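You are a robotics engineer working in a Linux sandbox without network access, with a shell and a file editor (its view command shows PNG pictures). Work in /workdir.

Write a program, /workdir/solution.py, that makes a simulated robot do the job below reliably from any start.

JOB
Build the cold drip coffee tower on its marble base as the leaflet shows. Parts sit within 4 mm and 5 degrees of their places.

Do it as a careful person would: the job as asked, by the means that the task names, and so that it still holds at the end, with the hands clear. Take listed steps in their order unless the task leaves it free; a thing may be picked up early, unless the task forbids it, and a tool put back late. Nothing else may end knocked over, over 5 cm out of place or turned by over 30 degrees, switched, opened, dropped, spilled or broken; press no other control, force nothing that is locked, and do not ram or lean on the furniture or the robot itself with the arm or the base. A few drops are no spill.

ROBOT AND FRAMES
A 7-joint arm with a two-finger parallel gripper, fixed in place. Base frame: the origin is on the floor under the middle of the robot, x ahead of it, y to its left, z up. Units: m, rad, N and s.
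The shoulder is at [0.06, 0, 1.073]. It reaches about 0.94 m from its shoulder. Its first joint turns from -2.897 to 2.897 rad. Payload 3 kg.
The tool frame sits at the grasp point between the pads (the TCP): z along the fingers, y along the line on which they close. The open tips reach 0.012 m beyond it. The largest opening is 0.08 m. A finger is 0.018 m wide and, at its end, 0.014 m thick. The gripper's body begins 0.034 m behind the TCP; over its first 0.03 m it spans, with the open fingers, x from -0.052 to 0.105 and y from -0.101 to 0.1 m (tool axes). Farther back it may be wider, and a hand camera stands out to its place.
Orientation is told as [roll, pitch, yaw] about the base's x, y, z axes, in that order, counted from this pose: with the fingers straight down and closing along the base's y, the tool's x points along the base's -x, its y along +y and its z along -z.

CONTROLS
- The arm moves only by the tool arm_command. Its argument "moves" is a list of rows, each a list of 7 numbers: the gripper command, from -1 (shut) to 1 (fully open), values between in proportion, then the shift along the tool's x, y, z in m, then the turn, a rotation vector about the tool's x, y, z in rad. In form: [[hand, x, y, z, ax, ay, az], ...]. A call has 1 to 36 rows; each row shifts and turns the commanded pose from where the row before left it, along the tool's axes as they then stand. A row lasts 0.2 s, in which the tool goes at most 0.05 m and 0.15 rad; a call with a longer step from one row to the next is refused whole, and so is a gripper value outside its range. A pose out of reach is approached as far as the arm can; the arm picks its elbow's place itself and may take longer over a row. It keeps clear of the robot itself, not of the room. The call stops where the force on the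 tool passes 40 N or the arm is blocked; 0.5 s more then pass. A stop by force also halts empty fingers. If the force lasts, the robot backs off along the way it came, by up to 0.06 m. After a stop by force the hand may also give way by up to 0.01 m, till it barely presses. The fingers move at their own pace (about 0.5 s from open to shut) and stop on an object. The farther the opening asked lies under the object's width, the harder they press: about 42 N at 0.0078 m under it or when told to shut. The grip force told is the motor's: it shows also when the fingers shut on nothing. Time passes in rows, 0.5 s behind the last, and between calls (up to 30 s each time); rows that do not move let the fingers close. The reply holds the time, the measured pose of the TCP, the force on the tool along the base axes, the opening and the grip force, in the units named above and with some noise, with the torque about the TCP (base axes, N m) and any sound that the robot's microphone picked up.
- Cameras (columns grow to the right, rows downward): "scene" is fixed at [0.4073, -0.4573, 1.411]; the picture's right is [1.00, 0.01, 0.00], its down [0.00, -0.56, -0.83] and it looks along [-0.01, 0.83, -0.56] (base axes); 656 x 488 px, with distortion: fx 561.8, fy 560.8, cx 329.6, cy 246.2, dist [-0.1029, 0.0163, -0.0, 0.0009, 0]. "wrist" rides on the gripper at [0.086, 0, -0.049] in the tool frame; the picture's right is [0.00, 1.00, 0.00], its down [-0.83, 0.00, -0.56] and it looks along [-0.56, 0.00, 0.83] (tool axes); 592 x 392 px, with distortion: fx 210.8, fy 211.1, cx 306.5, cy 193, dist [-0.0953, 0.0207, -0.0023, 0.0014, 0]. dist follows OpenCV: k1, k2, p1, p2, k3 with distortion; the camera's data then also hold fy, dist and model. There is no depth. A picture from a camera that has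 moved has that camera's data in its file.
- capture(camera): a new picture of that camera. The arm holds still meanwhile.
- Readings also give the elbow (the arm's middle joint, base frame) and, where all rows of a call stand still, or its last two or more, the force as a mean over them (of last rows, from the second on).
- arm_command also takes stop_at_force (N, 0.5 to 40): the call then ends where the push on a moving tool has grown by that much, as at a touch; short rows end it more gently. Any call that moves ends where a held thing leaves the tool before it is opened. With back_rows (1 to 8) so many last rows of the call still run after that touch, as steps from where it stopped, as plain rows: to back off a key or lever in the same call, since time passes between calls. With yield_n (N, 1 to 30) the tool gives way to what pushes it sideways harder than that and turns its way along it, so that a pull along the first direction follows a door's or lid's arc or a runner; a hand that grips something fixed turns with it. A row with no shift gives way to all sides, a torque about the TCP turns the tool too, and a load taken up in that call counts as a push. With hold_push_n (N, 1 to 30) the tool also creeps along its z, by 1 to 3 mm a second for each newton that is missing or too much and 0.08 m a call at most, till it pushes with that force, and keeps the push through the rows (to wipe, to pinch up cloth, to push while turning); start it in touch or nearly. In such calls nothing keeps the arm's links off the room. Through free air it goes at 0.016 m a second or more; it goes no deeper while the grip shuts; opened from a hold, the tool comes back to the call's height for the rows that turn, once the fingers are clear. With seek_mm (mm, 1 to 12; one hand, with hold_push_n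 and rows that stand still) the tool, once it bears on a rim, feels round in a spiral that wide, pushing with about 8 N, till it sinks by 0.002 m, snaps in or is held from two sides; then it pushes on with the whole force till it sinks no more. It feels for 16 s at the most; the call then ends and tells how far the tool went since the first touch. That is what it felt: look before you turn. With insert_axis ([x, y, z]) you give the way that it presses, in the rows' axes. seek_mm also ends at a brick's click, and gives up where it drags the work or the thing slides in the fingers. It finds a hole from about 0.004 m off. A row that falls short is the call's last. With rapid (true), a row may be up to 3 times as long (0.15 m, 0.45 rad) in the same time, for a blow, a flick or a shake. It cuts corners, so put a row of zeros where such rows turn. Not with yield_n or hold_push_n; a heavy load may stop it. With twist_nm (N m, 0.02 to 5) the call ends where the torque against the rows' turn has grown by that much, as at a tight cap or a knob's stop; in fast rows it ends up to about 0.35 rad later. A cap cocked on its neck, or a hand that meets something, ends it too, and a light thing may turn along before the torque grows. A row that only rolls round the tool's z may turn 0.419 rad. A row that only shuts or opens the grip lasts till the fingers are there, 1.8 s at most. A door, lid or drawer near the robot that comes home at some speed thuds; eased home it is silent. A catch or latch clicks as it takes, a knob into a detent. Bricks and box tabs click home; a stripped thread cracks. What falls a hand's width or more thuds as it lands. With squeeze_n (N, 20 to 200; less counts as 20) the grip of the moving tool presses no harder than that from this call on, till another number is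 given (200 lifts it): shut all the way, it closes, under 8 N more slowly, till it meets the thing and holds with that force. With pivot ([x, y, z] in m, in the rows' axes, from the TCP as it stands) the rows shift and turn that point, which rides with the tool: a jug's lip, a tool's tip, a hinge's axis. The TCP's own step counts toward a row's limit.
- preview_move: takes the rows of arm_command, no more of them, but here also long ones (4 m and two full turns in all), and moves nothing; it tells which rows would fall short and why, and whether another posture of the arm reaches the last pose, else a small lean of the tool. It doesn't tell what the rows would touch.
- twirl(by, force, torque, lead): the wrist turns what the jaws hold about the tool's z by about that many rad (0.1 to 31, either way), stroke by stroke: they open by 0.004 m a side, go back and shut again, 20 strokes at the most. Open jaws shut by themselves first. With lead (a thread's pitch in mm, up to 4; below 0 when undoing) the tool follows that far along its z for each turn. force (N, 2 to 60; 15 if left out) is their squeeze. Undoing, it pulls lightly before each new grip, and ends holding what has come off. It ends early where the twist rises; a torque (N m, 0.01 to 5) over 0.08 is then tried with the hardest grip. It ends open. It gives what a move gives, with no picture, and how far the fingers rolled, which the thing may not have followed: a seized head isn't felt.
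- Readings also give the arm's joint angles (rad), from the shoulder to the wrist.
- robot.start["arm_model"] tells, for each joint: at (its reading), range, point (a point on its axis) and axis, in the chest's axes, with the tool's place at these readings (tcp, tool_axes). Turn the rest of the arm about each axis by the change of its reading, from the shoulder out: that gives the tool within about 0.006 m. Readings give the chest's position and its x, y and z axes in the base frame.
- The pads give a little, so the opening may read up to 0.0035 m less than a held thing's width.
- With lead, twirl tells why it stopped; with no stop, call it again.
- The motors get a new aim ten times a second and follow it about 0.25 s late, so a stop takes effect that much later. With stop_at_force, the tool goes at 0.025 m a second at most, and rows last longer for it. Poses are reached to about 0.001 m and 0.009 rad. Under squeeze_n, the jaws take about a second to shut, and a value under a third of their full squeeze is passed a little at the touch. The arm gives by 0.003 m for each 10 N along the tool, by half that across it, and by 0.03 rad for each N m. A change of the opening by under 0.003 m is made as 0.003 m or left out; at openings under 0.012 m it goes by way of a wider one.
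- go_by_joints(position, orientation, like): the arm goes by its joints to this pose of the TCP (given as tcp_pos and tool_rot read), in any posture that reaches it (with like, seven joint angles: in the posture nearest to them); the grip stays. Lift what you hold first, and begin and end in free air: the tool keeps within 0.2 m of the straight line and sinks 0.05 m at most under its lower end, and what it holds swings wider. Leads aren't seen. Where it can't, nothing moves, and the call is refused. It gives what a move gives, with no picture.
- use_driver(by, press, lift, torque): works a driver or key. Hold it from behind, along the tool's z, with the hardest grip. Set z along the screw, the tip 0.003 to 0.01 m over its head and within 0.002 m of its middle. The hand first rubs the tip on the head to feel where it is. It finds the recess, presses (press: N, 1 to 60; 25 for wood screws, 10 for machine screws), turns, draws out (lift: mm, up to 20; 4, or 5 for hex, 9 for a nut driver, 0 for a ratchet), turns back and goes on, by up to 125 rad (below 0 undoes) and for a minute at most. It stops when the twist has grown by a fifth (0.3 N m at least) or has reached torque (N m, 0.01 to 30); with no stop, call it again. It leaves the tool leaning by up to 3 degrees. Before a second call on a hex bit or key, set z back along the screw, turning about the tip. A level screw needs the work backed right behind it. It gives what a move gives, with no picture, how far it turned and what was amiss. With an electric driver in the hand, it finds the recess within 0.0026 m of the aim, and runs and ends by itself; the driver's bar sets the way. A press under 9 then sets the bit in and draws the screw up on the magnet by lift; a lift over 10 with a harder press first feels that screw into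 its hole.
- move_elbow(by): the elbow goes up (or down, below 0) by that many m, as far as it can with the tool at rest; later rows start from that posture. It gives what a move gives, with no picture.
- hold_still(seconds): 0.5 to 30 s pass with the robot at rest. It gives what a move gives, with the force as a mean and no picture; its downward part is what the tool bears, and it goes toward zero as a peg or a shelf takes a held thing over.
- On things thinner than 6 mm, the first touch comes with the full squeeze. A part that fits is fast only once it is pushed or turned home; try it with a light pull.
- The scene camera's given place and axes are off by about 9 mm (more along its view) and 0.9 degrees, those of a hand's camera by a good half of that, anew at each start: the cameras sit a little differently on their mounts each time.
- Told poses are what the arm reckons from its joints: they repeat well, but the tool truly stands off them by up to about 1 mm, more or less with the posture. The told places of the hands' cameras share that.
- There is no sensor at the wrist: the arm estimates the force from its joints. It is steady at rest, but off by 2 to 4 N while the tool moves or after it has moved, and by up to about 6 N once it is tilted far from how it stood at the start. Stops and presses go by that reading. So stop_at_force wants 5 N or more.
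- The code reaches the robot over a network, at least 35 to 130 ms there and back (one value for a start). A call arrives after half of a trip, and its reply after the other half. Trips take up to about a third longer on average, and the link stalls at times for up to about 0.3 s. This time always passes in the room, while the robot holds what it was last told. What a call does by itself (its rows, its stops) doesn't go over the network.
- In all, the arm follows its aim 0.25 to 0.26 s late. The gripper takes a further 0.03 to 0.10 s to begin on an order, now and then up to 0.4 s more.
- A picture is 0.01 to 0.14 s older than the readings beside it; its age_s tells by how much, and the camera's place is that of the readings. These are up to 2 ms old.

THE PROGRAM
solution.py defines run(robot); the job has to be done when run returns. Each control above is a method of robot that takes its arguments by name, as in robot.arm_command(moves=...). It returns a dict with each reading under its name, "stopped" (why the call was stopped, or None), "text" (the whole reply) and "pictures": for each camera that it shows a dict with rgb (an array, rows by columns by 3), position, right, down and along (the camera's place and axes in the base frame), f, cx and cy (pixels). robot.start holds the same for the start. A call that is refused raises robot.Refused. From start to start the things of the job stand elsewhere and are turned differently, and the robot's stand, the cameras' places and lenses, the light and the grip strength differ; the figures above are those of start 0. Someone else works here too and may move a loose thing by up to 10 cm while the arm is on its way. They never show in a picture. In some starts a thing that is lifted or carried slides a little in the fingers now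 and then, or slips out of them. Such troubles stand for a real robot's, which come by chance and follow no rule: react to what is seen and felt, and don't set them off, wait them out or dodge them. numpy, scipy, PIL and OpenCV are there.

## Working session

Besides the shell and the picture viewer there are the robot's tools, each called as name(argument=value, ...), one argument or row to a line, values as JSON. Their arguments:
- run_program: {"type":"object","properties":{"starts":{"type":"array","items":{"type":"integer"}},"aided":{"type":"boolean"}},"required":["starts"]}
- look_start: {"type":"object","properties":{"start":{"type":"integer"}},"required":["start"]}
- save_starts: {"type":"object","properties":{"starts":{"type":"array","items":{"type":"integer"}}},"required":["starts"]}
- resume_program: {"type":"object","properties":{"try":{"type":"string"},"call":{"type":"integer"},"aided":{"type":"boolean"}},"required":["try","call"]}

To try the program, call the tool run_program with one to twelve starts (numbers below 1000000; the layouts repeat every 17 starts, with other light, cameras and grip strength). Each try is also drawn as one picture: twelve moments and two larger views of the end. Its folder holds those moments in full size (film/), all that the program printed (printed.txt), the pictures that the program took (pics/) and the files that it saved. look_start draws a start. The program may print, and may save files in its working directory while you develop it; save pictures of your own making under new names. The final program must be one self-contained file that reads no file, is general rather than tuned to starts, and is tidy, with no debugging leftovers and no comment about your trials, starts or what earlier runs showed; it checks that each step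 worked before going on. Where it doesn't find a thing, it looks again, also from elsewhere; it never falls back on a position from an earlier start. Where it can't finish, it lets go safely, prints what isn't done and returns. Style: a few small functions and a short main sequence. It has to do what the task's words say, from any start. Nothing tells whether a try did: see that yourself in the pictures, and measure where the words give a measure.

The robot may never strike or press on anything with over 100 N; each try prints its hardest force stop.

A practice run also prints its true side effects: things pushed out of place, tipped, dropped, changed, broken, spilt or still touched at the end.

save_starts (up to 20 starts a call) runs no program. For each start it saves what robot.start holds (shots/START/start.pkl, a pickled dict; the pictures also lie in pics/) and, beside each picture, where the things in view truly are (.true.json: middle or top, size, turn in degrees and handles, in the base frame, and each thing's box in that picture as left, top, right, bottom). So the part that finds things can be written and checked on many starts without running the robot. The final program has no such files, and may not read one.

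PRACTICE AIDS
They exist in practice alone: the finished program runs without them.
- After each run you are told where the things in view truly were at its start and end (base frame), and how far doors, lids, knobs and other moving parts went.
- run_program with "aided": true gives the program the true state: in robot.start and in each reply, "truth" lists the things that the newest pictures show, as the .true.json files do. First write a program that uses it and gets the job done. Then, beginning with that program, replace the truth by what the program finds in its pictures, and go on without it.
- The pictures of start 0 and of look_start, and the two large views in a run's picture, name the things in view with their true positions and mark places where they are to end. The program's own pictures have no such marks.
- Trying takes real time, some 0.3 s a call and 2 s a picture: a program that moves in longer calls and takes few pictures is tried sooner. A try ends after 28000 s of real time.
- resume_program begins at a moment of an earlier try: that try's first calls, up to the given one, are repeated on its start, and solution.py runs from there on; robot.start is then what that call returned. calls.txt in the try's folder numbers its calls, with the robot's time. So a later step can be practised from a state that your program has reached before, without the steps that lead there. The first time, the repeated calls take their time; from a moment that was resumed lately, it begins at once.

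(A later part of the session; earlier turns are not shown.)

```bash
cd /workdir; cat src/e_job.py
```

```text
# ---------------------------------------------------------------- taking stock

class Bench:
    """The arm, and what it has seen of the things on the table."""

    def __init__(self, robot):
        self.arm = Arm(robot)
        self.tower, self.loose, self.fixed = [], [], []
        self.unsure = []                                # kept clear of, though it has not been seen yet
        self.spots, self.tried = [], []                 # bare places on the table; grips used so far
        self.origins = defaultdict(list)                # for each shape, the poses from which one was taken
        scene = robot.start["pictures"]["scene"]
        watched = scene["position"] + scene["along"] * (TABLE + 0.02 - scene["position"][2]) / scene["along"][2]
        self.azimuth = heading(watched - SHOULDER)      # of the middle of the work top
        self.table = np.array([[polar(r, self.azimuth + a, TABLE) for a in np.arange(-0.6, 0.6, 0.02)]
                               for r in np.arange(0.42, 0.7, 0.01)])

    @property
    def scene(self):
        return self.tower + self.loose + self.fixed + self.unsure

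    @property
    def parts(self):
        return self.tower + self.loose + ([self.arm.load] if self.arm.load else [])

    @property
    def missing(self):
        return list((Counter(KIT) - Counter(part.shape for part in self.parts)).elements())

    @property
    def steps_left(self):
        return STEPS[max(len(self.tower) - 1, 0):]

    def view_from(self, pose):
        """Goes up, across and down to the pose, and takes a picture there."""
        arm, level = self.arm, max(self.arm.pose[2, 3], pose[2, 3])
        if apart(arm.pose, pose) > 0.03 or angle_between(arm.pose, pose) > 0.1:
            level = crossing(arm.pose, pose, round(arm.opening, 3), self.scene, self.arm.load)
            arm.go(shaft(arm.pose, level))
            arm.swing(shaft(pose, level)[-1])
        arm.go(shaft(pose, level)[::-1], stop_at_force=2 * TOUCH)
        return arm.look()

    def tour(self, poses):
        """Pictures from these poses, taken with the fingers shut."""
        self.arm.hand = -1.0
        poses = [vantage(pose, self.scene) for pose in poses]
        return [self.view_from(pose) for pose in poses if reachable(pose)]

    def survey(self, turn=0.0):
        """Pictures of the whole work top."""
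        side = 1 if wrap(coordinates(self.arm.pose)[1] - self.azimuth) < 0 else -1
        stops = [(0.49, a, -0.3) for a in (-0.75, -0.25, 0.25, 0.75)]
        stops += [(0.66, a, -0.15) for a in (0.7, 0.35, 0, -0.35, -0.7)]
        return self.tour([from_coordinates(r, self.azimuth + side * a - turn / 8, 1.06, turn, lean)
                          for r, a, lean in stops])

    def look_around(self, place):
        """Pictures of one place from several sides."""
        yaws = heading(place - SHOULDER) + np.array([-1.1, 0, 1.1, 2.2])
        return self.tour([tool_pose([*place[:2], 0.96], yaw, -0.1) for yaw in yaws])

    def chart(self, views):
        return Map(views, polar(0.6, self.azimuth, 0), 0.66, self.table)


def calibrate(bench, views):
    """Finds the base, and from more views of it how the camera sits on the hand."""
    stops = [(0, 1.0, 0, 0), (0, 0.92, 1.3, 0), (0.04, 0.93, 0, -0.35),
             (0, 0.92, 0, 0), (0, 0.92, -1.3, 0), (-0.05, 0.93, 0, 0.25)]
    for _, base in bench.chart(views).guesses(BASE, 1):
        radius, azimuth = coordinates(base.T)[:2]
        more = bench.tour([from_coordinates(radius + out, azimuth, z, turn, lean) for out, z, turn, lean in stops])
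        support = refine([base], views + more, [], leeway(10, 5, 0, 0.1), [0.005] * 3 + [0.012] * 3,
                         (8, 8, 5, 3, 2, 1, 0.7, 0.7))
        D.log("calibrated", support, D.err(base), bench.arm.mount[:3, 3] * 1000)  #D
        if support > 0.35:
            bench.tower = [base]


def update(bench, chart, fallen=False):
    """Follows the base, should it have been shifted, and adds the missing parts that the chart shows."""
    for _, base in chart.guesses(BASE, 1):
        if apart(base.T, bench.tower[0].T) > 3 * MM:
            old, moved = bench.tower[0].T, [replace(part) for part in bench.tower]
            nudge(moved, [*(base.T - old)[:2, 3], 0, 0, 0, wrap(2 * heading((inv(old) @ base.T)[:, 0])) / 2])
            if evidence(moved, chart.views, bench.loose) > 0.3:
                bench.tower = moved
                D.log("tower followed", D.err(moved[0]))  #D
    found = find(chart, bench.missing, bench.parts, fallen)
    bench.loose += found
    D.log("found", [(p.shape.name + " FALLEN" * int(p.fallen), D.err(p)) for p in found], "missing", [s.name for s in bench.missing])  #D


def search(bench, fallen=False):
    """Looks all over for what is missing, from two sides."""
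    for turn in (0.8, -0.8):
        if bench.missing:
            update(bench, bench.chart(bench.survey(turn)), fallen)


def take_stock(bench):
    for turn in (0, 0.8, -0.8):
        views = bench.survey(turn)
        calibrate(bench, views)
        if bench.tower:
            break
    else:
        raise Trouble("the base was not found")
    chart = bench.chart(views)
    update(bench, chart)
    search(bench)
    posts = [part for part in bench.loose if part.shape is POST]
    if len(posts) < 2:
        raise Trouble("the posts were not found")
    rack = rack_under(posts)
    bench.fixed = [rack] + find_cards(chart, rack, bench.parts)
    bench.spots = bare_spots(chart, bench.loose)


# ---------------------------------------------------------------- handling a part

SIDESTEPS = [MM * r * np.array([np.cos(a), np.sin(a), 0]) for r, count in ((0, 2), (1, 4), (2, 6))
             for a in np.arange(count) * 2 * np.pi / count + r]
SNUG = np.array([0.7 * MM, MM, 0.5 * MM, 0.012, 0.005, 0.01])       # the play of a part in the fingers
FILTER_DROP = 21 * MM       # the filter is let go from the cup's rim: inside, the fingers have no room to open
SHALLOW = 10 * MM           # in a seat under this depth, a part can catch on the rim with one side
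LEAN = 0.045                # it then leans by more than this


def line(start, end, step):
    """Poses from start (left out) straight to end, which is turned the same way."""
    return list(np.linspace(start, end, int(np.ceil(norm(end - start) / step)) + 1)[1:])


def pick(bench, part, grip):
    arm, rule, views = bench.arm, Part(part.shape, inv(grip) @ part.T, held=True).rule, []
    hold, wait = inv(part.T) @ grip, inv(part.T) @ standoff(part, grip)
    arm.hand = rule.opening / 40 - 1
    bench.tried.append(grip)
    bench.origins[part.shape].append(part.T)
    for height in (0.068, 0.006):
        views.append(bench.view_from(raised(part.T @ wait, height)))
        measure([part], views, bench.parts, leeway(2, 0.7, turn=0.02))
        support = support_in(views[-1], [part], bench.parts)
        D.log(" seen", support, D.err(part))  #D
        if not support > (0.15 if part.fallen else 0.22):
            bench.loose.remove(part)
            raise Trouble(f"the {part.shape.name} is not where it was")
    bench.loose.remove(part)
    if arm.settle(raised(part.T @ wait, 0), np.zeros(3)):
        arm.lower(line(part.T @ wait, part.T @ hold, 6 * MM))
    if norm((arm.pose - part.T @ hold)[:3, 3]) > 3 * MM:
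        arm.move([part.T @ wait], stop_at_force=2 * TOUCH)
        raise Trouble(f"something is in the way to the {part.shape.name}")
    arm.grip(0)
    D.log(" width", arm.opening, arm.force)  #D
    if not max(rule.width - 5, 1) < arm.opening / MM < rule.width + 4:
        arm.grip(rule.opening * MM)
        arm.move([part.T @ wait], stop_at_force=2 * TOUCH)
        raise Trouble(f"the fingers did not get the {part.shape.name}")
    arm.load = Part(part.shape, inv(arm.pose) @ part.T, held=True)
    arm.rise(0.035)
    D.drop(bench, globals())  #D


def measure_load(load, view):
    """The held part mostly sits as it was gripped, but it may have slid down, swivelled or tipped."""
    before = load.T  #D
    refit(load, [frame(-slide * view.tool[2, :3]) @ load.T for slide in np.arange(0, 22, 1.5) * MM], [view], [], SNUG)
    support, tipped = refit(load, swivels(load), [view], [], SNUG), replace(load)
    if measure([tipped], [view], [], 4 * SNUG * [1, 0.3, 1, 0.5, 4, 0.5]) > support + 0.1:
        load.T = tipped.T
    D.log(" held", support, D.err(load, view.tool), D.change(before, load.T), "SLID" if norm((before - load.T)[:3, 3]) > 3 * MM or angle_between(before, load.T) > 0.035 else "", "tipped" if load.T is tipped.T else "")  #D


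def facing(bench, goal):
    """The turn of the held part on the goal that leaves the hand the most room."""
    pose, _ = plan_placing(bench.arm.load, goal, bench.scene)
    D.log(" placing", _ * 1000, pose is not None and coordinates(pose)[3:])  #D
    if pose is None:
        raise Trouble(f"there is no room to set the {bench.arm.load.shape.name} down")
    return inv(goal) @ pose @ bench.arm.load.T


def hover(bench, goal, height):
    view = bench.view_from(raised(goal @ inv(bench.arm.load.T), height))
    measure_load(bench.arm.load, view)
    return view


def sink(bench, goal, depth, hole=None, slack=6 * MM):
    """Lowers the held part onto the goal, which lies depth under the first rim; under that rim it makes
    for a second hole, if given. Returns whether it met ground within the slack, else draws it back."""
    arm, load = bench.arm, bench.arm.load
    pose, top = goal @ inv(load.T), depth + 3 * MM
    drop = FILTER_DROP if load.shape is FILTER and depth else 0
    shift = np.zeros(3) if hole is None else (hole - goal[:3, 3]) * [1, 1, 0]
    if arm.settle(frame(UP * top) @ pose, load.T[:3, 3]):
        arm.lower([frame(shift * (T[2, 3] - pose[2, 3] < depth - 6 * MM)) @ T
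                   for T in line(frame(UP * top) @ pose, frame(UP * (drop or -slack)) @ pose, 2.5 * MM)])
    above = (arm.pose @ load.T)[2, 3] - goal[2, 3]
    D.log(" down", above * 1000, D.err(load, arm.pose), arm.force)  #D
    if 0 < depth < SHALLOW:
        home = abs(above) < 2 * MM
    else:
        home = 2 * MM - slack < above < max(drop + 3.5 * MM, depth / 3)
    home = D.home(bench, home)  #D
    if not home:
        arm.rise(depth + 0.009 - above)
    return home


def let_go(bench):
    """Opens the fingers and draws them clear of the part."""
    arm = bench.arm
    part, rule, arm.load = Part(arm.load.shape, arm.pose @ arm.load.T), arm.load.rule, None
    arm.rise(arm.pose[2, 3] - arm.aim[2, 3])
    arm.grip(rule.release * MM)
    if part.shape is FILTER and arm.pose[2, 3] > TABLE + 0.1:       # open, they could catch in the cup's mouth
        arm.grip(0)
    arm.move([standoff(part, arm.aim)], stop_at_force=2 * TOUCH)


def put_down(bench, goal):
    """Leaves the held part on the table, or in the rack, and returns it."""
    pose, shape = goal @ facing(bench, goal), bench.arm.load.shape
    depth, slack = (26 * MM, 6 * MM) if bench.fixed[0].gap(goal[:3, 3]) < 0 else (0, 26 * MM)
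    for height in (0.04, 0.015):
        hover(bench, pose, depth + height)
    if not any(sink(bench, frame(sidestep) @ pose, depth, slack=slack) for sidestep in SIDESTEPS[:6]):
        raise Trouble(f"the {shape.name} cannot be put down")
    let_go(bench)
    if shape is FILTER and tilt(goal) < 1:      # let go at a slant, it tips onto its foot
        goal = upright([*goal[:2, 3], TABLE])
    bench.loose.append(Part(shape, goal))
    return bench.loose[-1]


def put_back(bench):
    """Leaves what is still held where it came from, or else on a bare spot."""
    load = bench.arm.load
    for goal in bench.origins[load.shape][-1:] + roomiest(bench.spots, bench.scene, load.shape) if load else []:
        with suppress(Trouble):
            if bench.arm.load:
                put_down(bench, goal)


# ---------------------------------------------------------------- the job

def measure_tower(bench, views, parts=()):
    """Fits the tower as a whole, then these of its parts, which have a little play."""
    measure(bench.tower, views, bench.parts, leeway(1, 0.7, 0, 0.006))
    support = support_in(views[-1], bench.tower, bench.parts)
    D.log(" tower", support, D.err(bench.tower[0]))  #D
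    if not support > 0.2:
        raise Trouble("the tower is not where it was")
    for part in parts:
        before = part.T  #D
        refine([part], views, bench.parts, leeway(0.4, 0, 0, 0.005))
        D.log(" under", part.shape.name, D.err(part), D.change(before, part.T))  #D


def set_in(bench, step):
    """Seats the held part in the tower, feeling around if it catches on a rim."""
    tower, depth = bench.tower, step.depth * MM
    spin = facing(bench, seat(step, tower))
    views = [hover(bench, seat(step, tower) @ spin, depth + 0.045)]
    measure_tower(bench, views)
    for sidestep in SIDESTEPS:
        D.drop_at_seat(bench, 45)  #D
        views = [views[0], hover(bench, seat(step, tower) @ spin, depth + 0.009)]
        D.drop_at_seat(bench, 9)  #D
        measure_tower(bench, views, [tower[i] for i in step.on + step.below])
        sidestep = D.aside(bench, sidestep)  #D
        hole = tower[step.below[0]].T[:3, 3] + sidestep if step.below else None
        if sink(bench, frame(sidestep) @ seat(step, tower) @ spin, depth, hole):
            D.drag(bench, globals())  #D
            return let_go(bench)
    raise Trouble(f"the {step.shape.name} does not go in")


def seated(bench, step, views):
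    """The step's part in its place, or as it leans there if it has caught on the rim."""
    part, leaning = (Part(step.shape, seat(step, bench.tower)) for _ in range(2))
    seen = 0 < step.depth * MM < SHALLOW and measure([leaning], views, bench.parts, leeway(1, 1.5, 0.05)) > 0.3
    D.log(" leans", seen, np.degrees(tilt(leaning.T)), D.err(leaning))  #D
    return leaning if seen and tilt(leaning.T) > LEAN else part


def look_in_seat(bench, step, views):
    """The step's part as measured in several views, and its support. The top shelf
    can slide until it is pinned, so it is first measured apart from what bears it."""
    top = max((i for i, part in enumerate(bench.tower) if part.shape is SHELF), default=0)
    for group in filter(None, (bench.tower[:top], bench.tower[top:])):
        measure(group, views, bench.tower, leeway(2, 0, 0, 0.01))
        D.log(" group", D.err(group[0]))  #D
    part = seated(bench, step, views)
    return part, evidence([part], views, bench.tower)


def accept(bench, step, part):
    """Counts a part that was seen in the step's place to the tower, unless it has to be set in anew."""
    goal, bench.unsure = seat(step, bench.tower), []
    turned_aside = angle_between(part.T, goal) > 0.025 if step.shape is SHELF else tilt(part.T) > LEAN
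    if turned_aside or apart(part.T, goal) > 3.5 * MM:
        bench.loose.append(part)
        raise Trouble(f"the {step.shape.name} sits askew")
    bench.tower.append(part)


def inspect(bench, step):
    """Looks at the part that was just set in, from several sides if need be."""
    view = bench.view_from(raised(bench.arm.pose, 0.02))
    bench.unsure = [Part(step.shape, seat(step, bench.tower))]
    measure(bench.tower, [view], bench.parts + bench.unsure, leeway(1, 0.7, 0, 0.006))
    part = seated(bench, step, [view])
    support = refit(part, swivels(part), [view], bench.parts, leeway(0.6, 0, 0, 0.01))
    D.log(" placed", support, D.err(part), D.change(seat(step, bench.tower), part.T))  #D
    if not support > 0.2:
        part, support = look_in_seat(bench, step, [view] + bench.look_around(part.middle))
        D.log(" seat", support, D.err(part), D.change(seat(step, bench.tower), part.T))  #D
    if not support > 0.2:
        raise Trouble(f"the {step.shape.name} is not seen in its place")
    accept(bench, step, part)


def move(bench, part, goals):
    """Takes a loose part to one of these goals off the tower, if it can. Returns the part as it then rests."""
    grip, _, goal = plan_move(part, goals, bench.scene, bench.tried)
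    D.log("STEP", 0, part.shape.name, "MOVE", _ * 1000, grip is not None and coordinates(grip)[3:5])  #D
    if grip is None:
        return part
    pick(bench, part, grip)
    return put_down(bench, goal)


def lay_out(bench, part, goals, later, spots):
    """Lays a fallen part on one of the spots, if it will be easier to take to the goals from there."""
    shape, room = part.shape, plan_move(part, goals, later)[1]
    tip = min(TILTS[shape], key=lambda tip: abs(tip - tilt(part.T)))

    def room_at(bed, enough):
        first = plan_grip(part, bed, bench.scene)[1]
        return first if first <= enough else min(first, max(plan_move(Part(shape, bed), goals, later)[1], MM))

    beds = [(0, resting(shape, spot, yaw, tip)) for spot in spots for yaw in np.arange(8) * np.pi / 4]
    bed, more = best_pose(beds if room < 4 * MM else [], room_at)
    D.log(" bed", room * 1000, more * 1000)  #D
    return move(bench, part, [bed]) if more > room + 2 * MM else part


def tend(bench, part):
    """A fallen part is gripped at a slant to be set upright, for which it may first have to be laid out,
    even twice. The needle and the filter, which go inside vessels, are stood up to be gripped anew."""
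    shape, tower = part.shape, list(bench.tower)
    while (step := STEPS[len(tower) - 1]).shape is not shape:
        tower.append(Part(step.shape, seat(step, tower)))
    later = tower + [p for p in bench.loose if p is not part] + bench.fixed
    spots = [T[:3, 3] for T in roomiest(bench.spots, later, shape)]
    goals = {NEEDLE: bench.origins[NEEDLE][:1], FILTER: [resting(shape, spot, 0, 0.45) for spot in spots]
             }.get(shape, [seat(step, tower)])
    if (laid := lay_out(bench, part, goals, later, spots)) is not part:
        part = lay_out(bench, laid, goals, later, spots)
    if shape in (NEEDLE, FILTER):
        move(bench, part, goals)


def build(bench, step):
    for part in [p for p in bench.loose if p.fallen]:
        tend(bench, part)
    grip, _, part = choose(step.shape, seat(step, bench.tower), bench.loose, bench.tower + bench.fixed, bench.tried)
    D.log("STEP", len(bench.tower), step.shape.name, _ * 1000, grip is not None and coordinates(grip)[3:5])  #D
    if grip is None:
        raise Trouble(f"no {step.shape.name} was found within reach")
    pick(bench, part, grip)
    set_in(bench, step)
    inspect(bench, step)


def make_room(bench):
    """Moves aside the parts that the growing tower would put out of the hand's reach."""
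    rooms = rehearse(bench.steps_left, bench.tower, bench.loose, bench.fixed)
    D.log("rooms", [(p.shape.name[:3], round(r * 1000)) for p, r in rooms.items()])  #D
    for part in [p for p in rooms if rooms[p] < 3 * MM and p.shape not in (POST, NEEDLE) and not p.fallen]:
        others, best, goals = [p for p in bench.loose if p is not part], max(rooms[part], 0), []
        for spot in roomiest(bench.spots, bench.tower + others + bench.fixed, part.shape):
            then = rehearse(bench.steps_left, bench.tower, others + [Part(part.shape, spot)], bench.fixed)
            room = min([plan_grip(part, spot, bench.scene, bench.tried)[1]]
                       + [then[p] for p in then if then[p] < rooms.get(p, np.inf) - MM])
            D.log(" spot", spot[:2, 3], room * 1000)  #D
            if room > best + MM * len(goals):
                best, goals = room, [spot]
        if goals:
            move(bench, part, goals)


def recover(bench):
    """Puts back what is still held and looks around again. A part that was lost over
    the tower may have dropped into its place, or else have knocked a loose shelf off."""
    here, step, top = bench.arm.pose, bench.steps_left[0], bench.tower[-1]
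    put_back(bench)
    if bench.arm.load:
        raise Trouble(f"the {bench.arm.load.shape.name} cannot be put down")
    bench.unsure = [part := Part(step.shape, seat(step, bench.tower))]
    views, support = bench.look_around(here[:3, 3]), 0
    if step.shape in bench.missing and apart(here, part.T) < 0.1:
        part, support = look_in_seat(bench, step, views)
        D.log(" seat", support, D.err(part), D.change(seat(step, bench.tower), part.T))  #D
        if support < 0.2 and top.shape is SHELF and evidence([replace(top)], views, bench.tower[:-1]) < 0.2:
            bench.tower.pop()
    if support < 0.3:
        update(bench, bench.chart(views), fallen=True)
        search(bench, fallen=True)
    bench.unsure = []
    if support > 0.2 and step.shape in bench.missing:
        accept(bench, step, part)


def assemble(bench):
    """Works through the steps; after a setback it looks around and takes the step again."""
    setbacks = Counter()
    while bench.steps_left:
        try:
            if setbacks:
                recover(bench)
            make_room(bench)
            for step in bench.steps_left:
                build(bench, step)
        except (Trouble, bench.arm.robot.Refused):
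            D.log("TROUBLE", sys.exc_info()[1])  #D
            setbacks[len(bench.tower)] += 1
            if setbacks[len(bench.tower)] > 6:
                raise


def run(robot):
    robot = D.wrap(robot)  #D
    bench = Bench(robot)
    try:
        take_stock(bench)
        assemble(bench)
    except (Trouble, robot.Refused) as trouble:
        print(f"Not done, because {trouble}: {', '.join(step.shape.name for step in bench.steps_left)}")
        put_back(bench)
    finally:  #D
        D.save()  #D
    with suppress(Trouble, robot.Refused):
        bench.tour([from_coordinates(0.33, bench.azimuth, 1.1, 0, 0)])      # the hand clear of the tower
    D.save()  #D
```

```bash
cd /workdir; cat src/a_geometry.py
```

```text
"""Builds the cold drip coffee tower on its marble base.

The wrist camera finds each part by its colours and measures it by laying the part's
outline over the edges in the pictures. Grips and paths are chosen for clearance, and
each part is measured in the hand, set in by feel and looked at before the next one.
"""
from collections import Counter, defaultdict, namedtuple
from contextlib import suppress
from dataclasses import dataclass, replace
from functools import lru_cache
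from itertools import combinations, product

import cv2
import numpy as np
from numpy.linalg import inv, norm
from scipy.ndimage import gaussian_filter1d, maximum_filter
from scipy.spatial.transform import Rotation

MM = 0.001
TABLE = 0.74
SHOULDER = np.array([0.06, 0.0, 1.073])
UP = np.array([0.0, 0.0, 1.0])


class Trouble(Exception):
    """A step did not go as planned."""


# ---------------------------------------------------------------- poses (4 x 4 matrices)

def frame(p=(0, 0, 0), R=np.eye(3)):
    T = np.eye(4)
    T[:3, :3], T[:3, 3] = R, p
    return T


def twist(d):
    return frame(d[:3], Rotation.from_rotvec(d[3:6]).as_matrix())


def upright(p, yaw=0.0):
    return twist([*p, 0, 0, yaw])


def tool_pose(p, yaw, lean=0.0, roll=0.0):
    """Fingers down, turned by yaw; a positive lean swings the tips forward."""
    return frame(p, Rotation.from_euler("xyz", [roll, -lean, yaw]).as_matrix() * [-1, 1, -1])


def out_of(T, P):
    return P @ T[:3, :3].T + T[:3, 3]


def into(T, P):
    return (P - T[:3, 3]) @ T[:3, :3]


def unit(v):
    return v / np.maximum(norm(v, axis=-1, keepdims=True), 1e-12)


def heading(v):
    return np.arctan2(v[1], v[0])


def wrap(angle, low=-np.pi):
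    return (angle - low) % (2 * np.pi) + low


def polar(radius, azimuth, z):
    return np.array([SHOULDER[0] + radius * np.cos(azimuth), SHOULDER[1] + radius * np.sin(azimuth), z])


def apart(A, B):
    """Horizontal distance between two poses."""
    return norm(A[:2, 3] - B[:2, 3])


def angle_between(A, B):
    return Rotation.from_matrix(A[:3, :3].T @ B[:3, :3]).magnitude()


def tilt(T):
    return np.arccos(np.clip(T[2, 2], -1, 1))


def lattice(low, high, step):
    axes = [np.linspace(a, b, int(np.ceil((b - a) / step)) + 1) for a, b in zip(low, high)]
    return np.stack(np.meshgrid(*axes, indexing="ij"), -1)


# ---------------------------------------------------------------- the kit (sizes in mm)

def circle(r, z, x=0):
    """Points and tangents of a level circle."""
    a = np.linspace(0, 2 * np.pi, int(np.clip(2 * r, 24, 64)), endpoint=False)
    return np.c_[(x + r * np.cos(a)) * MM, r * np.sin(a) * MM, z * MM + 0 * a, -np.sin(a), np.cos(a), 0 * a]


def lines(x, y, z):
    """Points and tangents of a level rectangle with these half sizes."""
    sides = [[a, s * y, z, 1e3, 0, 0] for s in (-1, 1) for a in np.arange(3 - x, x, 6)]
    ends = [[s * x, b, z, 0, 1e3, 0] for s in (-1, 1) for b in np.arange(3 - y, y, 6)]
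    return np.array(sides + ends) * MM


def patch(inner, outer, z, x=0, y=0):
    """Points at height z whose distance from a rectangle (or a point) lies in this band."""
    P = lattice((-x - outer, -y - outer, z), (x + outer, y + outer, z), 2 + x / 20).reshape(-1, 3)
    distance = norm(np.maximum(abs(P[:, :2]) - (x, y), 0), axis=1)
    return P[(distance >= inner) & (distance <= outer)] * MM


def strip(left, right, front, back):
    """Points on the table within these bounds, and their mirror images."""
    P = lattice((left, front, 0), (right, back, 0), 3).reshape(-1, 3) * MM
    return np.r_[P, P * [-1, 1, 1]]


@dataclass(eq=False)
class Shape:
    name: str
    height: float
    blocks: np.ndarray              # footprint, as rounded rectangles: half x, half y, radius
    edges: np.ndarray               # creases that show in pictures: points and tangents
    paint: list                     # what it looks like from above: colour, weight, points
    profile: np.ndarray = None      # (radius, height) from foot to top, for turned parts
    opaque: bool = True
    bore: float = 0.0

    def gap(self, Q):
        """Distance of points (in the shape's frame) from the footprint, negative inside."""
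        d = abs(Q[..., None, :2]) - self.blocks[:, :2]
        return (norm(np.maximum(d, 0), axis=-1) + np.minimum(d.max(-1), 0) - self.blocks[:, 2]).min(-1)

    def radius(self, z):
        return np.interp(z, self.profile[:, 1], self.profile[:, 0])

    def contains(self, Q):
        r, z = norm(Q[..., :2], axis=-1), Q[..., 2]
        gap = self.gap(Q) if self.profile is None else r - self.radius(z)
        return (gap < -0.3 * MM) & (r >= self.bore) & (z > 0.2 * MM) & (z < self.height - 0.2 * MM)

    def outline(self, eye):
        """The creases and, as seen from eye, the silhouette."""
        if self.profile is None:
            return self.edges
        z = np.arange(1.3 * MM, self.height, 2 * MM)
        r = self.radius(z)
        slope = (self.radius(z + 0.1 * MM) - r) / (0.1 * MM)
        cosine = (r - slope * (z - eye[2])) / max(norm(eye[:2]), 1e-6)
        z, r, slope, cosine = (np.tile(v[abs(cosine) < 0.97], 2) for v in (z, r, slope, cosine))
        a = heading(eye) + np.arccos(cosine) * np.repeat([1, -1], len(z) // 2)
        c, s = np.cos(a), np.sin(a)
        return np.r_[self.edges, np.c_[r * c, r * s, z, unit(np.c_[slope * c, slope * s, np.ones(len(z))])]]


def turned(name, profile, circles, paint, opaque=True):
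    profile = np.array(profile) * MM
    return Shape(name, profile[-1, 1], np.array([[0, 0, profile[:, 0].max()]]),
                 np.vstack([circle(*c) for c in circles]), paint, profile, opaque)


def flat(name, height, blocks, edges, paint, **more):
    return Shape(name, height * MM, np.array(blocks) * MM, np.vstack(edges), paint, **more)


def shelf_edges(z):
    ring, sides, ends = circle(43, z), lines(85, 17, z), np.r_[circle(17, z, 85), circle(17, z, -85)]
    return np.r_[circle(27.8, z), ring[abs(ring[:, 1]) > 19 * MM], ends[abs(ends[:, 0]) > 85 * MM],
                 sides[(abs(sides[:, 0]) > 42 * MM) & (sides[:, 3] > 0)]]


BASE = flat("base", 30, [(110, 60, 0)],
            [lines(110, 60, 30), circle(40.5, 36), circle(45, 36), circle(6.05, 30, 85), circle(6.05, 30, -85)],
            [("pale", 1, patch(0, 5, 30, 100, 50)), ("pale", -1, patch(12, 25, 30, 110, 60)),
             ("pale", -0.3, patch(41, 45, 36))])
SHELF = flat("shelf", 12, [(0, 0, 43), (85, 0, 17)],
             [shelf_edges(12), shelf_edges(0), circle(6.1, 12, 85), circle(6.1, 12, -85)],
             [("dark", 0.5, patch(30, 41, 10)), ("dark", 1, patch(0, 12, 10, 85)),
              ("dark", -0.5, patch(0, 20, 6)), ("dark", -0.5, patch(26, 32, 6, 85))], bore=27.8 * MM)
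RACK = flat("rack", 28, [(100, 50, 0)], [lines(100, 50, 28)], [])
PLATE = flat("card's foot", 2, [(210, 92, 0)], [lines(210, 92, 2)],
             [("pale", 0.3, strip(0, 200, -85, -30)), ("wood", -1, strip(0, 208, -90, -60)),
              ("wood", 0.5, strip(0, 208, -116, -96)), ("wood", 0.4, strip(214, 230, -90, -30)),
              ("wood", -0.4, strip(190, 206, -90, -30))])
BOARD = flat("card", 297, [(210, 4, 0)], [[e for e in lines(210, 297, 0)[:, [0, 2, 1, 3, 5, 4]] if e[2] > 0]], [])
PROPS = flat("card's props", 218, [(128, 30, 0)], [np.zeros((0, 6))], [], opaque=False)
OVERHANG = flat("card's top edge", 260, [(210, 4, 0)], [np.zeros((0, 6))], [], opaque=False)
CARAFE = turned("carafe", [(37, 0), (38.8, 3), (38.8, 46), (27.3, 64), (28, 65), (28, 77), (27, 77), (27, 82)],
                [(27.5, 64.9), (27.6, 76.8), (38.6, 1.4), (29.1, 81.9)],
                [("black", 1, patch(26.5, 29, 71)), ("black", -1, patch(36, 44, 71)), ("pale", 0.3, patch(0, 24, 30))],
                opaque=False)
POST = turned("post", [(4.8, 0), (5.5, 2), (5.5, 26), (12.7, 26), (12.7, 136)],
              [(12.1, 135.6), (6.7, 135.7), (12.6, 26.3), (5, 0)],
              [("dark", 0.6, patch(0, 11, 136)), ("dark", 0.4, patch(0, 9, 80)), ("dark", -0.6, patch(17, 24, 136))])
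CUP = turned("cup", [(26.5, 0), (26.5, 34), (32.6, 34), (32.6, 39), (27, 39), (27, 72)],
             [(27, 38.7), (32.5, 38.8), (32.6, 34.1), (27, 72), (24.8, 72), (26.7, 1.9)],
             [("brass", 1, patch(27, 32, 37)), ("pale", 0.5, patch(0, 20, 37))], opaque=False)
FILTER = turned("filter", [(22.3, 0), (22.3, 4.5), (2.4, 4.5), (2.4, 39), (6.8, 45), (6.8, 55), (6.2, 57)],
                [(22.6, 4.8), (6.5, 56.5)],
                [("pale", 1, patch(0, 20, 4)), ("pale", -1, patch(26, 33, 4))])
DISH = turned("dish", [(23, 0), (23, 6), (28, 6), (28, 18)], [(28, 18), (24.8, 18), (27.9, 6.8)],
              [("pale", 1, patch(0, 26, 14)), ("pale", -1, patch(34, 41, 14))])
FINIAL = turned("finial", [(5.1, 0), (5.7, 2), (5.7, 26), (12.9, 26), (13, 29.5), (7, 31), (10.8, 37),
                           (10.8, 46), (10, 49), (4.8, 52)],
                [(5.1, 0), (12.8, 25.7), (12.9, 29.5), (9.8, 35.2), (10.4, 48)],
                [("brass", 1, patch(0, 9, 42)), ("brass", 0.3, patch(0, 10, 28)), ("brass", -1, patch(18, 26, 35))])
BOWL = turned("bowl", [(26.8, 0), (26.8, 22), (46, 36), (46, 85)],
              [(45.9, 85), (43.9, 85), (44.9, 34.8), (6.2, 25.8), (9.9, 25.8)],
              [("pale", 1, patch(16, 40, 45)), ("pale", -0.7, patch(0, 8, 20)), ("pale", -0.4, patch(52, 60, 70))],
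              opaque=False)
NEEDLE = turned("needle", [(2.5, 0), (3.9, 12), (3.9, 51.5), (7.7, 57), (7.7, 70), (7, 71)], [(7.4, 70.5), (7.55, 56.2)],
                [("red", 1, patch(0, 6, 63)), ("red", -1, patch(14, 22, 63))])
LID = turned("lid", [(42, 0), (42, 7), (47.7, 7), (47.7, 13), (11, 14), (11, 29), (9, 32)],
             [(47.6, 7.6), (47.6, 12.8), (10.2, 30.2)],
             [("dark", 1, patch(18, 45, 13)), ("dark", -1, patch(54, 62, 8)), ("brass", 0.3, patch(0, 9, 26))])
KIT = [BASE, SHELF, SHELF, LID, POST, POST, POST, POST, NEEDLE, CARAFE, CUP, FINIAL, FINIAL, DISH, FILTER, BOWL]
# The tilts (rad) at which a part comes to rest if it falls over.
TILTS = {CARAFE: [0.93, 1.25, 1.57], POST: [1.57], CUP: [1.39, 1.75], FILTER: [1.87],
         FINIAL: [1.7], BOWL: [1.08], NEEDLE: [1.49]}

# How each part is gripped (mm): height of the fingertips, their distance from its axis,
# the width there, the opening to come with, the opening to let go with; the most lean (rad).
Grip = namedtuple("Grip", "tips offset width opening release lean")
GRIPS = {CARAFE: Grip(65, 0, 56, 76, 70, 0.45), POST: Grip(111, 0, 26, 37, 37, 0.6),
         SHELF: Grip(1.5, 35.2, 15, 32, 28, 0.3), CUP: Grip(49, 0, 54, 72, 68, 0.45),
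         FILTER: Grip(49, 0, 13.5, 30, 16, 0.15), DISH: Grip(7.5, 0, 56, 72, 68, 0.45),
         FINIAL: Grip(34, 0, 21, 38, 36, 0.6), BOWL: Grip(62, 43.2, 4, 26, 22, 0.45),
         NEEDLE: Grip(55, 0, 16, 32, 26, 0.3), LID: Grip(16.5, 0, 22, 40, 40, 0.45)}
# To lay it out better, a fallen bowl or finial can also be taken by its foot, and a finial from end to end.
FOOT_GRIPS = {BOWL: Grip(9, 0, 54, 72, 68, 0), FINIAL: Grip(10, 0, 11, 30, 24, 0)}
END_GRIP = Grip(26, 0, 52, 66, 64, 0)

# The leaflet's steps, numbered from 1 (0 is the base): the steps a part rests on, the place
# of its foot on them (mm), how deep it goes in, and the step whose hole it must find as well.
Step = namedtuple("Step", "shape on x z depth below", defaults=[[]])
STEPS = [Step(CARAFE, [0], 0, 30, 6), Step(POST, [0], 85, 4, 26), Step(POST, [0], -85, 4, 26),
         Step(SHELF, [2, 3], 0, 136, 0), Step(CUP, [4], 0, -22, 34), Step(FILTER, [5], 0, 4, 68),
         Step(DISH, [5], 0, 65.5, 6), Step(POST, [4], 85, -14, 26, [2]), Step(POST, [4], -85, -14, 26, [3]),
         Step(SHELF, [8, 9], 0, 136, 0), Step(FINIAL, [10], 85, -14, 26, [8]), Step(FINIAL, [10], -85, -14, 26, [9]),
         Step(BOWL, [10], 0, -10, 22), Step(NEEDLE, [13], 0, 4, 22), Step(LID, [13], 0, 78, 7)]


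@dataclass(eq=False)
class Part:
    shape: Shape
    T: np.ndarray               # pose of the middle of its foot; in the tool frame while it is held
    held: bool = False

    def pose(self, tool):
        return tool @ self.T if self.held else self.T

    @property
    def middle(self):
        return self.T[:3, 3] + self.T[:3, 2] * self.shape.height / 2

    @property
    def fallen(self):
        return self.T[2, 2] < 0.7

    @property
    def rule(self):
        """Of a held part: the grip that it is held by."""
        by_foot = self.shape in FOOT_GRIPS and inv(self.T)[2, 3] < 20 * MM
        return END_GRIP if abs(self.T[1, 2]) > 0.9 else (FOOT_GRIPS if by_foot else GRIPS)[self.shape]

    @property
    def top(self):
        return self.T[2, 3] + self.shape.height * max(self.T[2, 2], 0) + self.shape.blocks[0, 2] * self.fallen

    def distance(self, P):
        """Of points from the part, negative inside. Unless it has fallen, it counts as solid down to the table."""
        Q = into(self.T, P)
        gap, above = self.shape.gap(Q), Q[..., 2] - self.shape.height
        if self.fallen:
            gap, above = norm(Q[..., :2], axis=-1) - self.shape.radius(Q[..., 2]), np.maximum(above, -Q[..., 2])
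        return np.hypot(np.maximum(gap, 0), np.maximum(above, 0)) + np.minimum(np.maximum(gap, above), 0)

    def gap(self, P):
        """The same, seen from above."""
        return self.distance(P * [1, 1, 0] + UP * self.middle[2])


def resting(shape, place, yaw, tip):
    """The pose of a round part on the table, with its middle over the place and tipped toward yaw."""
    T = upright([*place[:2], TABLE], yaw) @ twist([0, 0, 0, 0, tip, 0])
    lift = (shape.profile @ [np.sin(tip), -np.cos(tip)]).max()
    return frame(UP * lift - T[:3, 2] * [1, 1, 0] * shape.height / 2) @ T


def hand_boxes(opening):
    """Corner pairs, in the tool frame, of the fingers (first six), the body and the camera."""
    w = opening / 2 / MM
    finger = np.array([[(-9, w, -4), (9, w + 14.5, 12)], [(-10, w + 3, -17), (10, w + 23, -4)],
                       [(-11, w + 8, -34), (11, w + 30, -17)]])
    body = [[(-21, -101, -60), (21, 101, -34)], [(-26, -103, -114), (26, 103, -60)],
            [(-33, -98, -156), (33, 98, -114)], [(-45, -32, -160), (45, 32, -110)],
            [(-53, -17, -84), (-21, 17, -45)], [(26, -8, -102), (80, 8, -68)], [(76, -15, -87), (109, 15, -48)]]
    return np.r_[finger, np.sort(finger * [1, -1, 1], axis=1), body] * MM


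def seat(step, tower):
    """Where the step's part belongs, given the parts already in the tower."""
    feet = [out_of(tower[i].T, np.array([step.x, 0, step.z]) * MM) for i in step.on]
    return upright(np.mean(feet, 0), heading(feet[0] - feet[-1]))
```

```bash
cd /workdir; cat src/c_planning.py src/d_arm.py
```

```text
# ---------------------------------------------------------------- planning

# From each joint to the next, and on to the TCP; the joints turn about z and y by turns.
LINKS = np.array([[0, 0, 0], [0, 0, 0], [0.0825, 0, 0.316], [-0.0825, 0, 0.384], [0, 0, 0], [-0.088, 0, 0], [0, 0, 0.207]])
UPPER_ARM, FOREARM, STRETCH = norm(LINKS[2]), norm(LINKS[3]), 0.706
# The joints are kept off their stops, and the wrist off the straight pose in which it locks.
LIMITS = np.array([[-2.7, 2.7], [-1.6, 1.6], [-1, 1], [0.7, 2.97], [-2.6, 2.6], [0.2, 3.0], [-3.5, 1.9]])


def tool_at(angles):
    T = frame(SHOULDER)
    for i, (angle, link) in enumerate(zip(angles, LINKS)):
        T = T @ twist(angle * np.eye(6)[5 - i % 2]) @ frame(link)
    return T


def arm_joints(T):
    """Elbow, wrist, flange and the forearm's axis for this tool pose, with the elbow up."""
    axis = T[:3, 2]
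    wrist = flange = T[:3, 3] - LINKS[6, 2] * axis
    for _ in range(5):
        x, y, z = wrist - SHOULDER
        d, slope = norm([x, y, z]), np.arctan2(z, np.hypot(x, y))
        rise, fall = (np.arccos(max(min((a * a + d * d - b * b) / (2 * a * d), 1), -1))
                      for a, b in ((UPPER_ARM, FOREARM), (FOREARM, UPPER_ARM)))
        upper, fore = (np.array([x, y, np.hypot(x, y) * np.tan(a)]) * np.cos(a) / np.hypot(x, y)
                       for a in (slope + rise, slope - fall + np.arctan(LINKS[3, 0] / LINKS[3, 2])))
        across = fore - axis * (axis @ fore)
        wrist = flange + LINKS[5, 0] * across / norm(across)
    return SHOULDER + UPPER_ARM * upper, wrist, flange, fore


def posture(T):
    """The joint angles for this tool pose, with the elbow up."""
    elbow, wrist, _, fore = arm_joints(T)
    swing = heading(wrist - SHOULDER)
    upper, lower = (np.arctan2(v[0] * np.cos(swing) + v[1] * np.sin(swing), v[2]) for v in (elbow - SHOULDER, fore))
    upper, lower = upper - np.arctan(LINKS[2, 0] / LINKS[2, 2]), wrap(lower, 0)
    roll, bend, spin = (Rotation.from_euler("ZY", [swing, lower]).inv() * Rotation.from_matrix(T[:3, :3])).as_euler("ZYZ")
    return np.array([swing, upper, 0, lower - upper, roll, bend, wrap(spin, LIMITS[6].mean() - np.pi)])


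def orientation(T):
    return Rotation.from_matrix(T[:3, :3] * [-1, 1, -1]).as_euler("xyz")


def coordinates(T):
    """Radius, azimuth, height, yaw from the azimuth and lean of a tool pose."""
    (_, pitch, yaw), azimuth = orientation(T), heading(T[:3, 3] - SHOULDER)
    return np.array([norm((T[:3, 3] - SHOULDER)[:2]), azimuth, T[2, 3], wrap(yaw - azimuth, -2.35), -pitch])


def from_coordinates(radius, azimuth, z, turn, lean):
    return tool_pose(polar(radius, azimuth, z), azimuth + turn, lean)


def reachable(T):
    angles = posture(T)
    within = (LIMITS[:, 0] < angles) & (angles < LIMITS[:, 1])
    return within.all() and norm(tool_at(angles)[:3, 3] - T[:3, 3]) < 5 * MM and T[2, 2] < -0.55


def raised(T, height):
    """The pose lifted by this much, and drawn in as far as the arm's reach demands."""
    T = frame(UP * height) @ T
    arm = arm_joints(T)[1] - SHOULDER
    excess = norm(arm[:2]) - np.sqrt(max(STRETCH ** 2 - arm[2] ** 2, 0.04))
    return frame(-unit(arm * [1, 1, 0]) * max(excess, 0)) @ T


@lru_cache
def hand_points(opening):
    """Points on the skin of the hand; the fourth column is 1 on the fingers."""
    points = []
    for i, (low, high) in enumerate(hand_boxes(opening)):
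        P = lattice(low, high, 9 * MM if high[2] > -50 * MM else 15 * MM).reshape(-1, 3)
        P = P[((P == high) | (P == low) & [True, True, False]).any(1)]
        points.append(np.c_[P, np.full(len(P), i < 6)])
    return np.vstack(points)


def arm_spheres(T):
    elbow, wrist, flange, _ = arm_joints(T)
    left, back = np.cross(unit(flange - wrist), T[:3, 2]), unit(elbow - wrist)
    links = [(elbow, wrist, 0.062, 14), (wrist, flange, 0.06, 4), (flange, T[:3, 3] - 0.14 * T[:3, 2], 0.05, 4),
             (wrist + 0.08 * left, wrist + 0.07 * left + 0.14 * back, 0.056, 6)]
    return np.vstack([np.c_[np.linspace(a, b, n), np.full(n, r)] for a, b, r, n in links])


def clearance(T, opening, scene, load=None, touched=()):
    """Least distance of the hand, the arm and its load from the table and the scene.
    The fingers and the load may come close to the table and to what is to be touched."""
    hand, spheres = hand_points(opening), arm_spheres(T)
    P = np.r_[spheres[:, :3], out_of(T, hand[:, :3])]
    if load is not None:
        ring = load.shape.edges[::2, :3] * [1, 1, 0]
        P = np.vstack([P] + [out_of(T @ load.T, ring + UP * z) for z in np.linspace(0, load.shape.height, 3)])
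    radius, close = np.zeros(len(P)), np.ones(len(P), bool)
    radius[:len(spheres)] = spheres[:, 3]
    close[:len(spheres) + len(hand)] = np.r_[np.zeros(len(spheres)), hand[:, 3]]
    room = min(0.04, (P[:, 2] - radius - TABLE)[~close].min())
    for part in scene:
        bound = part.shape.blocks.sum(1).max() + part.shape.height * np.sin(tilt(part.T)) + room + radius
        near = (P[:, 2] - radius < part.top + room + 0.01) & (abs(P[:, 0] - part.T[0, 3]) < bound)
        near &= (abs(P[:, 1] - part.T[1, 3]) < bound) & ~(close & (part in touched))
        if near.any():
            room = min(room, (part.distance(P[near]) - radius[near]).min())
    return room


def column_clearance(T, opening, scene, load, touched, enough):
    """Clearance at a working pose and on the way up from it."""
    if not all(map(reachable, (T, frame(UP * 0.04) @ T, raised(T, max(1.1 - T[2, 3], 0.04))))):
        return -1.0
    room = clearance(T, opening, scene, None, touched)
    for height in (0.04, 0.08, 0.12, 0.17, 0.23, 0.3):
        above = raised(T, height)
        if room > enough and (height == 0.04 or apart(above, T) > MM):
            room = min(room, clearance(above, opening, [p for p in scene if p not in touched], load))
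    return room


def best_pose(poses, room_at):
    """Of (awkwardness, pose) pairs the one that best trades comfort against clearance,
    with its clearance. room_at(pose, enough) may stop early once it falls under enough."""
    ample, worth = 14 * MM, 4 / (14 * MM)
    best, best_room, best_merit = None, -1.0, -np.inf
    for awkward, pose in sorted(poses, key=lambda item: item[0]):
        enough = max((best_merit + awkward) / worth, 0)
        if enough >= ample:
            break
        room = room_at(pose, enough)
        if room > enough:
            best, best_room, best_merit = pose, room, min(room, ample) * worth - awkward
    return best, best_room


def awkwardness(T):
    return 0.12 * coordinates(T)[3] ** 2 + 1.5 * (np.pi - tilt(T))


def fingertips(T, opening=0.0):
    """The height of the fingers' lowest corner."""
    return T[2, 3] - abs(T[2, :3]) @ [9 * MM, opening / 2 + 14.5 * MM, 12 * MM]


def standing_grips(part, rack):
    """Grips all round the part; some are square to the rack, as the narrow gaps are."""
    grip, square = GRIPS[part.shape], heading((part if part.shape is SHELF else rack).T[:, 0])
    turns, leans = np.radians(np.arange(0, 360, 10)), np.arange(-4, 5) * 0.15
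    for turn, lean, aside in product(turns, leans, {grip.offset, -grip.offset}):
        if abs(lean) <= grip.lean + 0.01 and (part.shape is not SHELF or abs(np.cos(turn)) > 0.7):
            height = (grip.tips + 12 * np.cos(lean) + 9 * abs(np.sin(lean))) * MM
            yield tool_pose(part.T[:3, 3] + UP * height, square + turn, lean) @ frame([0, aside * MM, 0])


def fallen_grips(part):
    """Grips across the part's axis, from straight above or slanting from either end."""
    grip, leans = GRIPS[part.shape], tilt(part.T) + np.arange(-9, 10) * 0.1
    places = [(grip.tips + part.shape.height / MM) / 2] + [90, 60] * (part.shape is POST)
    ways = list(product([grip], places, leans[(leans > 0) & (leans < 2.4)]))
    if foot := FOOT_GRIPS.get(part.shape):
        ways += product([foot], [foot.tips], leans[leans > 1.6])
    rolls = np.arange(5) * np.pi / 5 if tilt(part.T) > 3 else (0, -0.25, 0.25)
    for (grip, z, lean), roll, flip in product(ways, rolls, (0, np.pi)):
        for aside in {grip.offset, -grip.offset}:
            T = part.T @ tool_pose(UP * z * MM, roll, lean) @ upright([0, aside * MM, -4 * MM], flip)
            lift = max(TABLE + 1.5 * MM - fingertips(T, grip.opening * MM), 2 * MM)
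            if lift * -T[2, 2] < 4.5 * MM:      # else the pads would hold it by their very tips
                yield frame(UP * lift) @ T
    if part.shape is FINIAL and tilt(part.T) < 3:
        for side, lean in product((-np.pi / 2, np.pi / 2), np.arange(-5, 6) * 0.15):
            T = tool_pose(part.middle, heading(part.T[:, 2]) + side, lean)
            yield frame(UP * (TABLE + 1.5 * MM - fingertips(T))) @ T


def standoff(part, grip):
    """Where the open fingers are clear of the part, before and after this grip."""
    if part.fallen:
        return grip @ frame(-0.04 * UP)
    return frame(UP * (part.top + 0.013 - fingertips(grip))) @ grip


def beneath(shape, T, scene):
    """The parts that one of this shape stands on or in at T."""
    return [p for p in scene if p.shape in KIT and p.gap(T[:3, 3]) < 0
            or shape is SHELF and p.shape is POST and apart(p.T, T) < 0.09 and p.top < T[2, 3] + 5 * MM]


def plan_placing(load, goal, scene, enough=0.0):
    """The tool pose that puts the held part at the goal, and its clearance."""
    if Part(load.shape, goal).fallen:       # it is rolled so that the fingers stand level
        ways = [goal @ upright((0, 0, 0), -heading(load.T[2]))]
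    else:
        turns = np.radians(range(0, 360, 180 if load.shape is SHELF else 15))
        ways = [upright(goal[:3, 3], turn) @ frame(R=goal[:3, :3]) for turn in turns]
    touched, opening = beneath(load.shape, goal, scene), load.rule.release * MM
    return best_pose([(awkwardness(T), T) for T in ways @ inv(load.T)],
                     lambda T, least: column_clearance(T, opening, scene, load, touched, max(least, enough)))


def plan_grip(part, goal, scene, tried=()):
    """A tool pose that grips the part and can also put it at the goal, and its clearance.
    Poses like those that were tried before come last."""
    others, rack = [p for p in scene if p is not part], next(p for p in scene if p.shape is RACK)
    grips, touched = fallen_grips(part) if part.fallen else standing_grips(part, rack), [part]
    if not part.fallen:
        touched += beneath(part.shape, part.T, others) + [rack] * (part.shape in (POST, NEEDLE, FINIAL))

    def room_at(T, enough):
        load = Part(part.shape, inv(T) @ part.T, held=True)
        room = min(column_clearance(pose, load.rule.opening * MM, others + [part], load, touched, enough)
                   for pose in [T] + [standoff(part, T)] * int(part.fallen))
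        return room if room <= enough else min(room, plan_placing(load, goal, others, enough)[1])

    def cost(T):
        return awkwardness(T) + 2 * sum(apart(T, old) < 0.01 and angle_between(T, old) < 0.5 for old in tried)
    return best_pose([(cost(T), T) for T in grips], room_at)


def plan_move(part, goals, scene, tried=()):
    """Grip, clearance and goal for that one of the goals to which the part is best taken."""
    return max(((*plan_grip(part, goal, scene, tried), goal) for goal in goals),
               key=lambda plan: plan[1], default=(None, -1.0, None))


def choose(shape, goal, loose, rest, tried=()):
    """Grip, clearance and part for that one of the loose parts of this shape which is best got at.
    One that sits askew on the goal has to be taken first."""
    parts = [part for part in loose if part.shape is shape]
    plans = [(*plan_grip(part, goal, loose + rest, tried), part)
             for part in [p for p in parts if apart(p.T, goal) < 0.02] or parts]
    return max(plans, key=lambda plan: plan[1], default=(None, -1.0, None))


def rehearse(steps, tower, loose, fixed):
    """Goes through the steps in thought. Returns the clearance that each loose part will have."""
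    rooms = {}
    for step in steps:
        goal = seat(step, tower)
        _, room, part = choose(step.shape, goal, [p for p in loose if p not in rooms], tower + fixed)
        if part:
            rooms[part] = room
        tower = tower + [Part(step.shape, goal)]
    return rooms


def roomiest(spots, scene, shape):
    """A few poses on these spots, well apart, where the shape stands farthest from all else."""
    poses = []
    for _ in range(5):
        gaps = np.min([part.gap(spots) for part in scene + [Part(shape, T) for T in poses]], 0)
        if len(spots) and gaps.max() > shape.blocks.sum(1).max() + 0.015:
            poses.append(upright(spots[gaps.argmax()]))
    return poses


def vantage(T, scene):
    """The pose, raised as far as it takes to keep well clear of the scene."""
    T = raised(T, 0)
    while clearance(T, 0.0, scene) < 0.03:
        T = raised(T, 0.02)
    return T


def shaft(T, level):
    """Poses from T up to this level, as straight up as the arm's reach allows."""
    height = level - T[2, 3]
    return [T] + [raised(T, h) for h in np.linspace(0, height, int(height / 0.045) + 2)[1:] if h > MM]


def sweep(start, goal, step):
    """Evenly spaced postures from one tool pose to another, at most step apart in any joint."""
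    a, b = posture(start), posture(goal)
    return np.linspace(a, b, int(abs(b - a).max() / step) + 2)


def crossing(start, goal, opening, scene, load):
    """The lowest level at which the arm can swing from above start to above goal."""
    for level in np.arange(max(start[2, 3], goal[2, 3], 0.92 + (norm(load.T[:3, 3]) if load else 0)), 1.36, 0.025):
        postures = sweep(shaft(start, level)[-1], shaft(goal, level)[-1], 0.05)
        if all(clearance(tool_at(angles), opening, scene, load) > 0.025 for angles in postures):
            return level
    raise Trouble("there is no clear way for the arm")


# ---------------------------------------------------------------- moving

SQUEEZE, TOUCH = 45, 8      # N


class Arm:
    """Moves the tool to poses in the base frame and takes wrist pictures."""

    def __init__(self, robot):
        self.robot, self.hand = robot, 1.0
        self.load = None            # the held part
        self.read(robot.start)
        self.aim = self.pose        # the commanded pose
        self.trim = np.zeros(3)     # what has to be added to it to make up for friction
        picture = robot.start["pictures"]["wrist"]
        axes = Rotation.from_matrix(np.c_[picture["right"], picture["down"], picture["along"]])
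        self.mount = inv(self.pose) @ frame(picture["position"], axes.as_matrix())

    def read(self, reply):
        """Takes in a reply and checks the hold. Returns whether the call ran to its end."""
        (roll, pitch, yaw), stopped = reply["tool_rot"], reply.get("stopped") or ""
        self.pose, self.opening = tool_pose(reply["tcp_pos"], yaw, -pitch, roll), reply["gripper_width"]
        self.force = np.array(reply["contact_force"])  #D
        if stopped:
            D.log("touch" if "as much as was asked" in stopped else stopped[:90], self.force, self.pose[:3, 3])  #D
            self.aim = self.pose
        if self.load and (self.opening < MM or "left the tool" in stopped):
            name, self.load, self.aim = self.load.shape.name, None, self.pose
            raise Trouble(f"the {name} has slipped out of the fingers")
        return not stopped

    def move(self, poses, rest=0, **options):
        """Follows the poses, then rests for some rows. Returns whether nothing stopped it."""
        rows = []
        for pose in poses:
            step, self.aim = inv(self.aim) @ pose, pose
            turn = Rotation.from_matrix(step[:3, :3]).as_rotvec()
            count = int(max(norm(step[:3, 3]) / 0.049, norm(turn) / 0.148)) + 1
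            shifts = Rotation.from_rotvec(-np.outer(range(count), turn) / count).apply(step[:3, 3])
            rows += [[*shift / count, *turn / count] for shift in shifts]
        rows = [[self.hand, *map(float, row)] for row in rows + [[0] * 6] * rest]
        return all(self.read(self.robot.arm_command(moves=rows[first:first + 36], squeeze_n=SQUEEZE, **options))
                   for first in range(0, len(rows), 36))

    def go(self, poses, **options):
        """Moves through free air and makes sure of arriving."""
        for _ in range(4):
            free = self.move(poses, rest=2, **options)
            shift, turn = norm((poses[-1] - self.pose)[:3, 3]), angle_between(poses[-1], self.pose)
            if free and shift < 2 * MM and turn < 0.02:
                return
            D.log("miss", shift * 1000, turn, coordinates(poses[-1]), coordinates(self.pose))  #D
            self.aim, poses = self.pose, poses[-1:]
            if not free or shift > 0.02:
                break
        raise Trouble("the arm did not get where it was sent")

    def swing(self, goal):
        """Goes to the goal by the joints, which also keeps the elbow up."""
        for angles in sweep(self.pose, goal, 1.2)[1:]:
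            pose = tool_at(angles)
            reply = self.robot.go_by_joints(position=pose[:3, 3].tolist(), orientation=orientation(pose).tolist(),
                                            like=angles.tolist())
            if not self.read(reply):
                raise Trouble("the arm was stopped on its way")
            self.aim = pose

    def settle(self, pose, tip):
        """Brings tip, a point in the tool frame, exactly where the pose has it. The joints
        stick on tiny corrections, so the same short approach is repeated with a new trim.
        Returns whether nothing was in the way."""
        aside = frame(2 * MM * (UP + unit(np.cross(UP, pose[:3, 3] - SHOULDER))))
        self.trim = np.zeros(3)
        for attempt in range(6):
            if not self.move([aside @ frame(self.trim) @ pose, frame(self.trim) @ pose], stop_at_force=TOUCH):
                return False
            miss = out_of(self.pose, tip) - out_of(pose, tip)
            D.step(self, pose, tip)  #D
            if norm(miss[:2]) < (0.25 + 0.05 * attempt) * MM:
                break
            self.trim -= 0.8 * np.clip(miss, -1.5 * MM, 1.5 * MM)
        self.trim[2] = self.aim[2, 3] - self.pose[2, 3]
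        return True

    def lower(self, poses):
        """Steps down through the poses. Returns whether nothing was in the way."""
        for pose in poses:
            free = self.move([frame(self.trim) @ pose], stop_at_force=TOUCH)
            D.step(self, pose, None)  #D
            if not free or self.pose[2, 3] - pose[2, 3] > 1.8 * MM:
                return False
        return True

    def rise(self, height):
        self.move([frame(UP * height) @ self.aim], stop_at_force=2 * TOUCH)

    def grip(self, opening):
        self.hand = float(np.clip(opening / 0.04 - 1, -1, 1))
        if not self.move([], rest=3):       # a stop halts the fingers too
            self.move([], rest=3)

    def look(self):
        picture = self.robot.capture(camera="wrist")["pictures"]["wrist"]
        return View(picture, self.pose, self.opening, self.mount)
```

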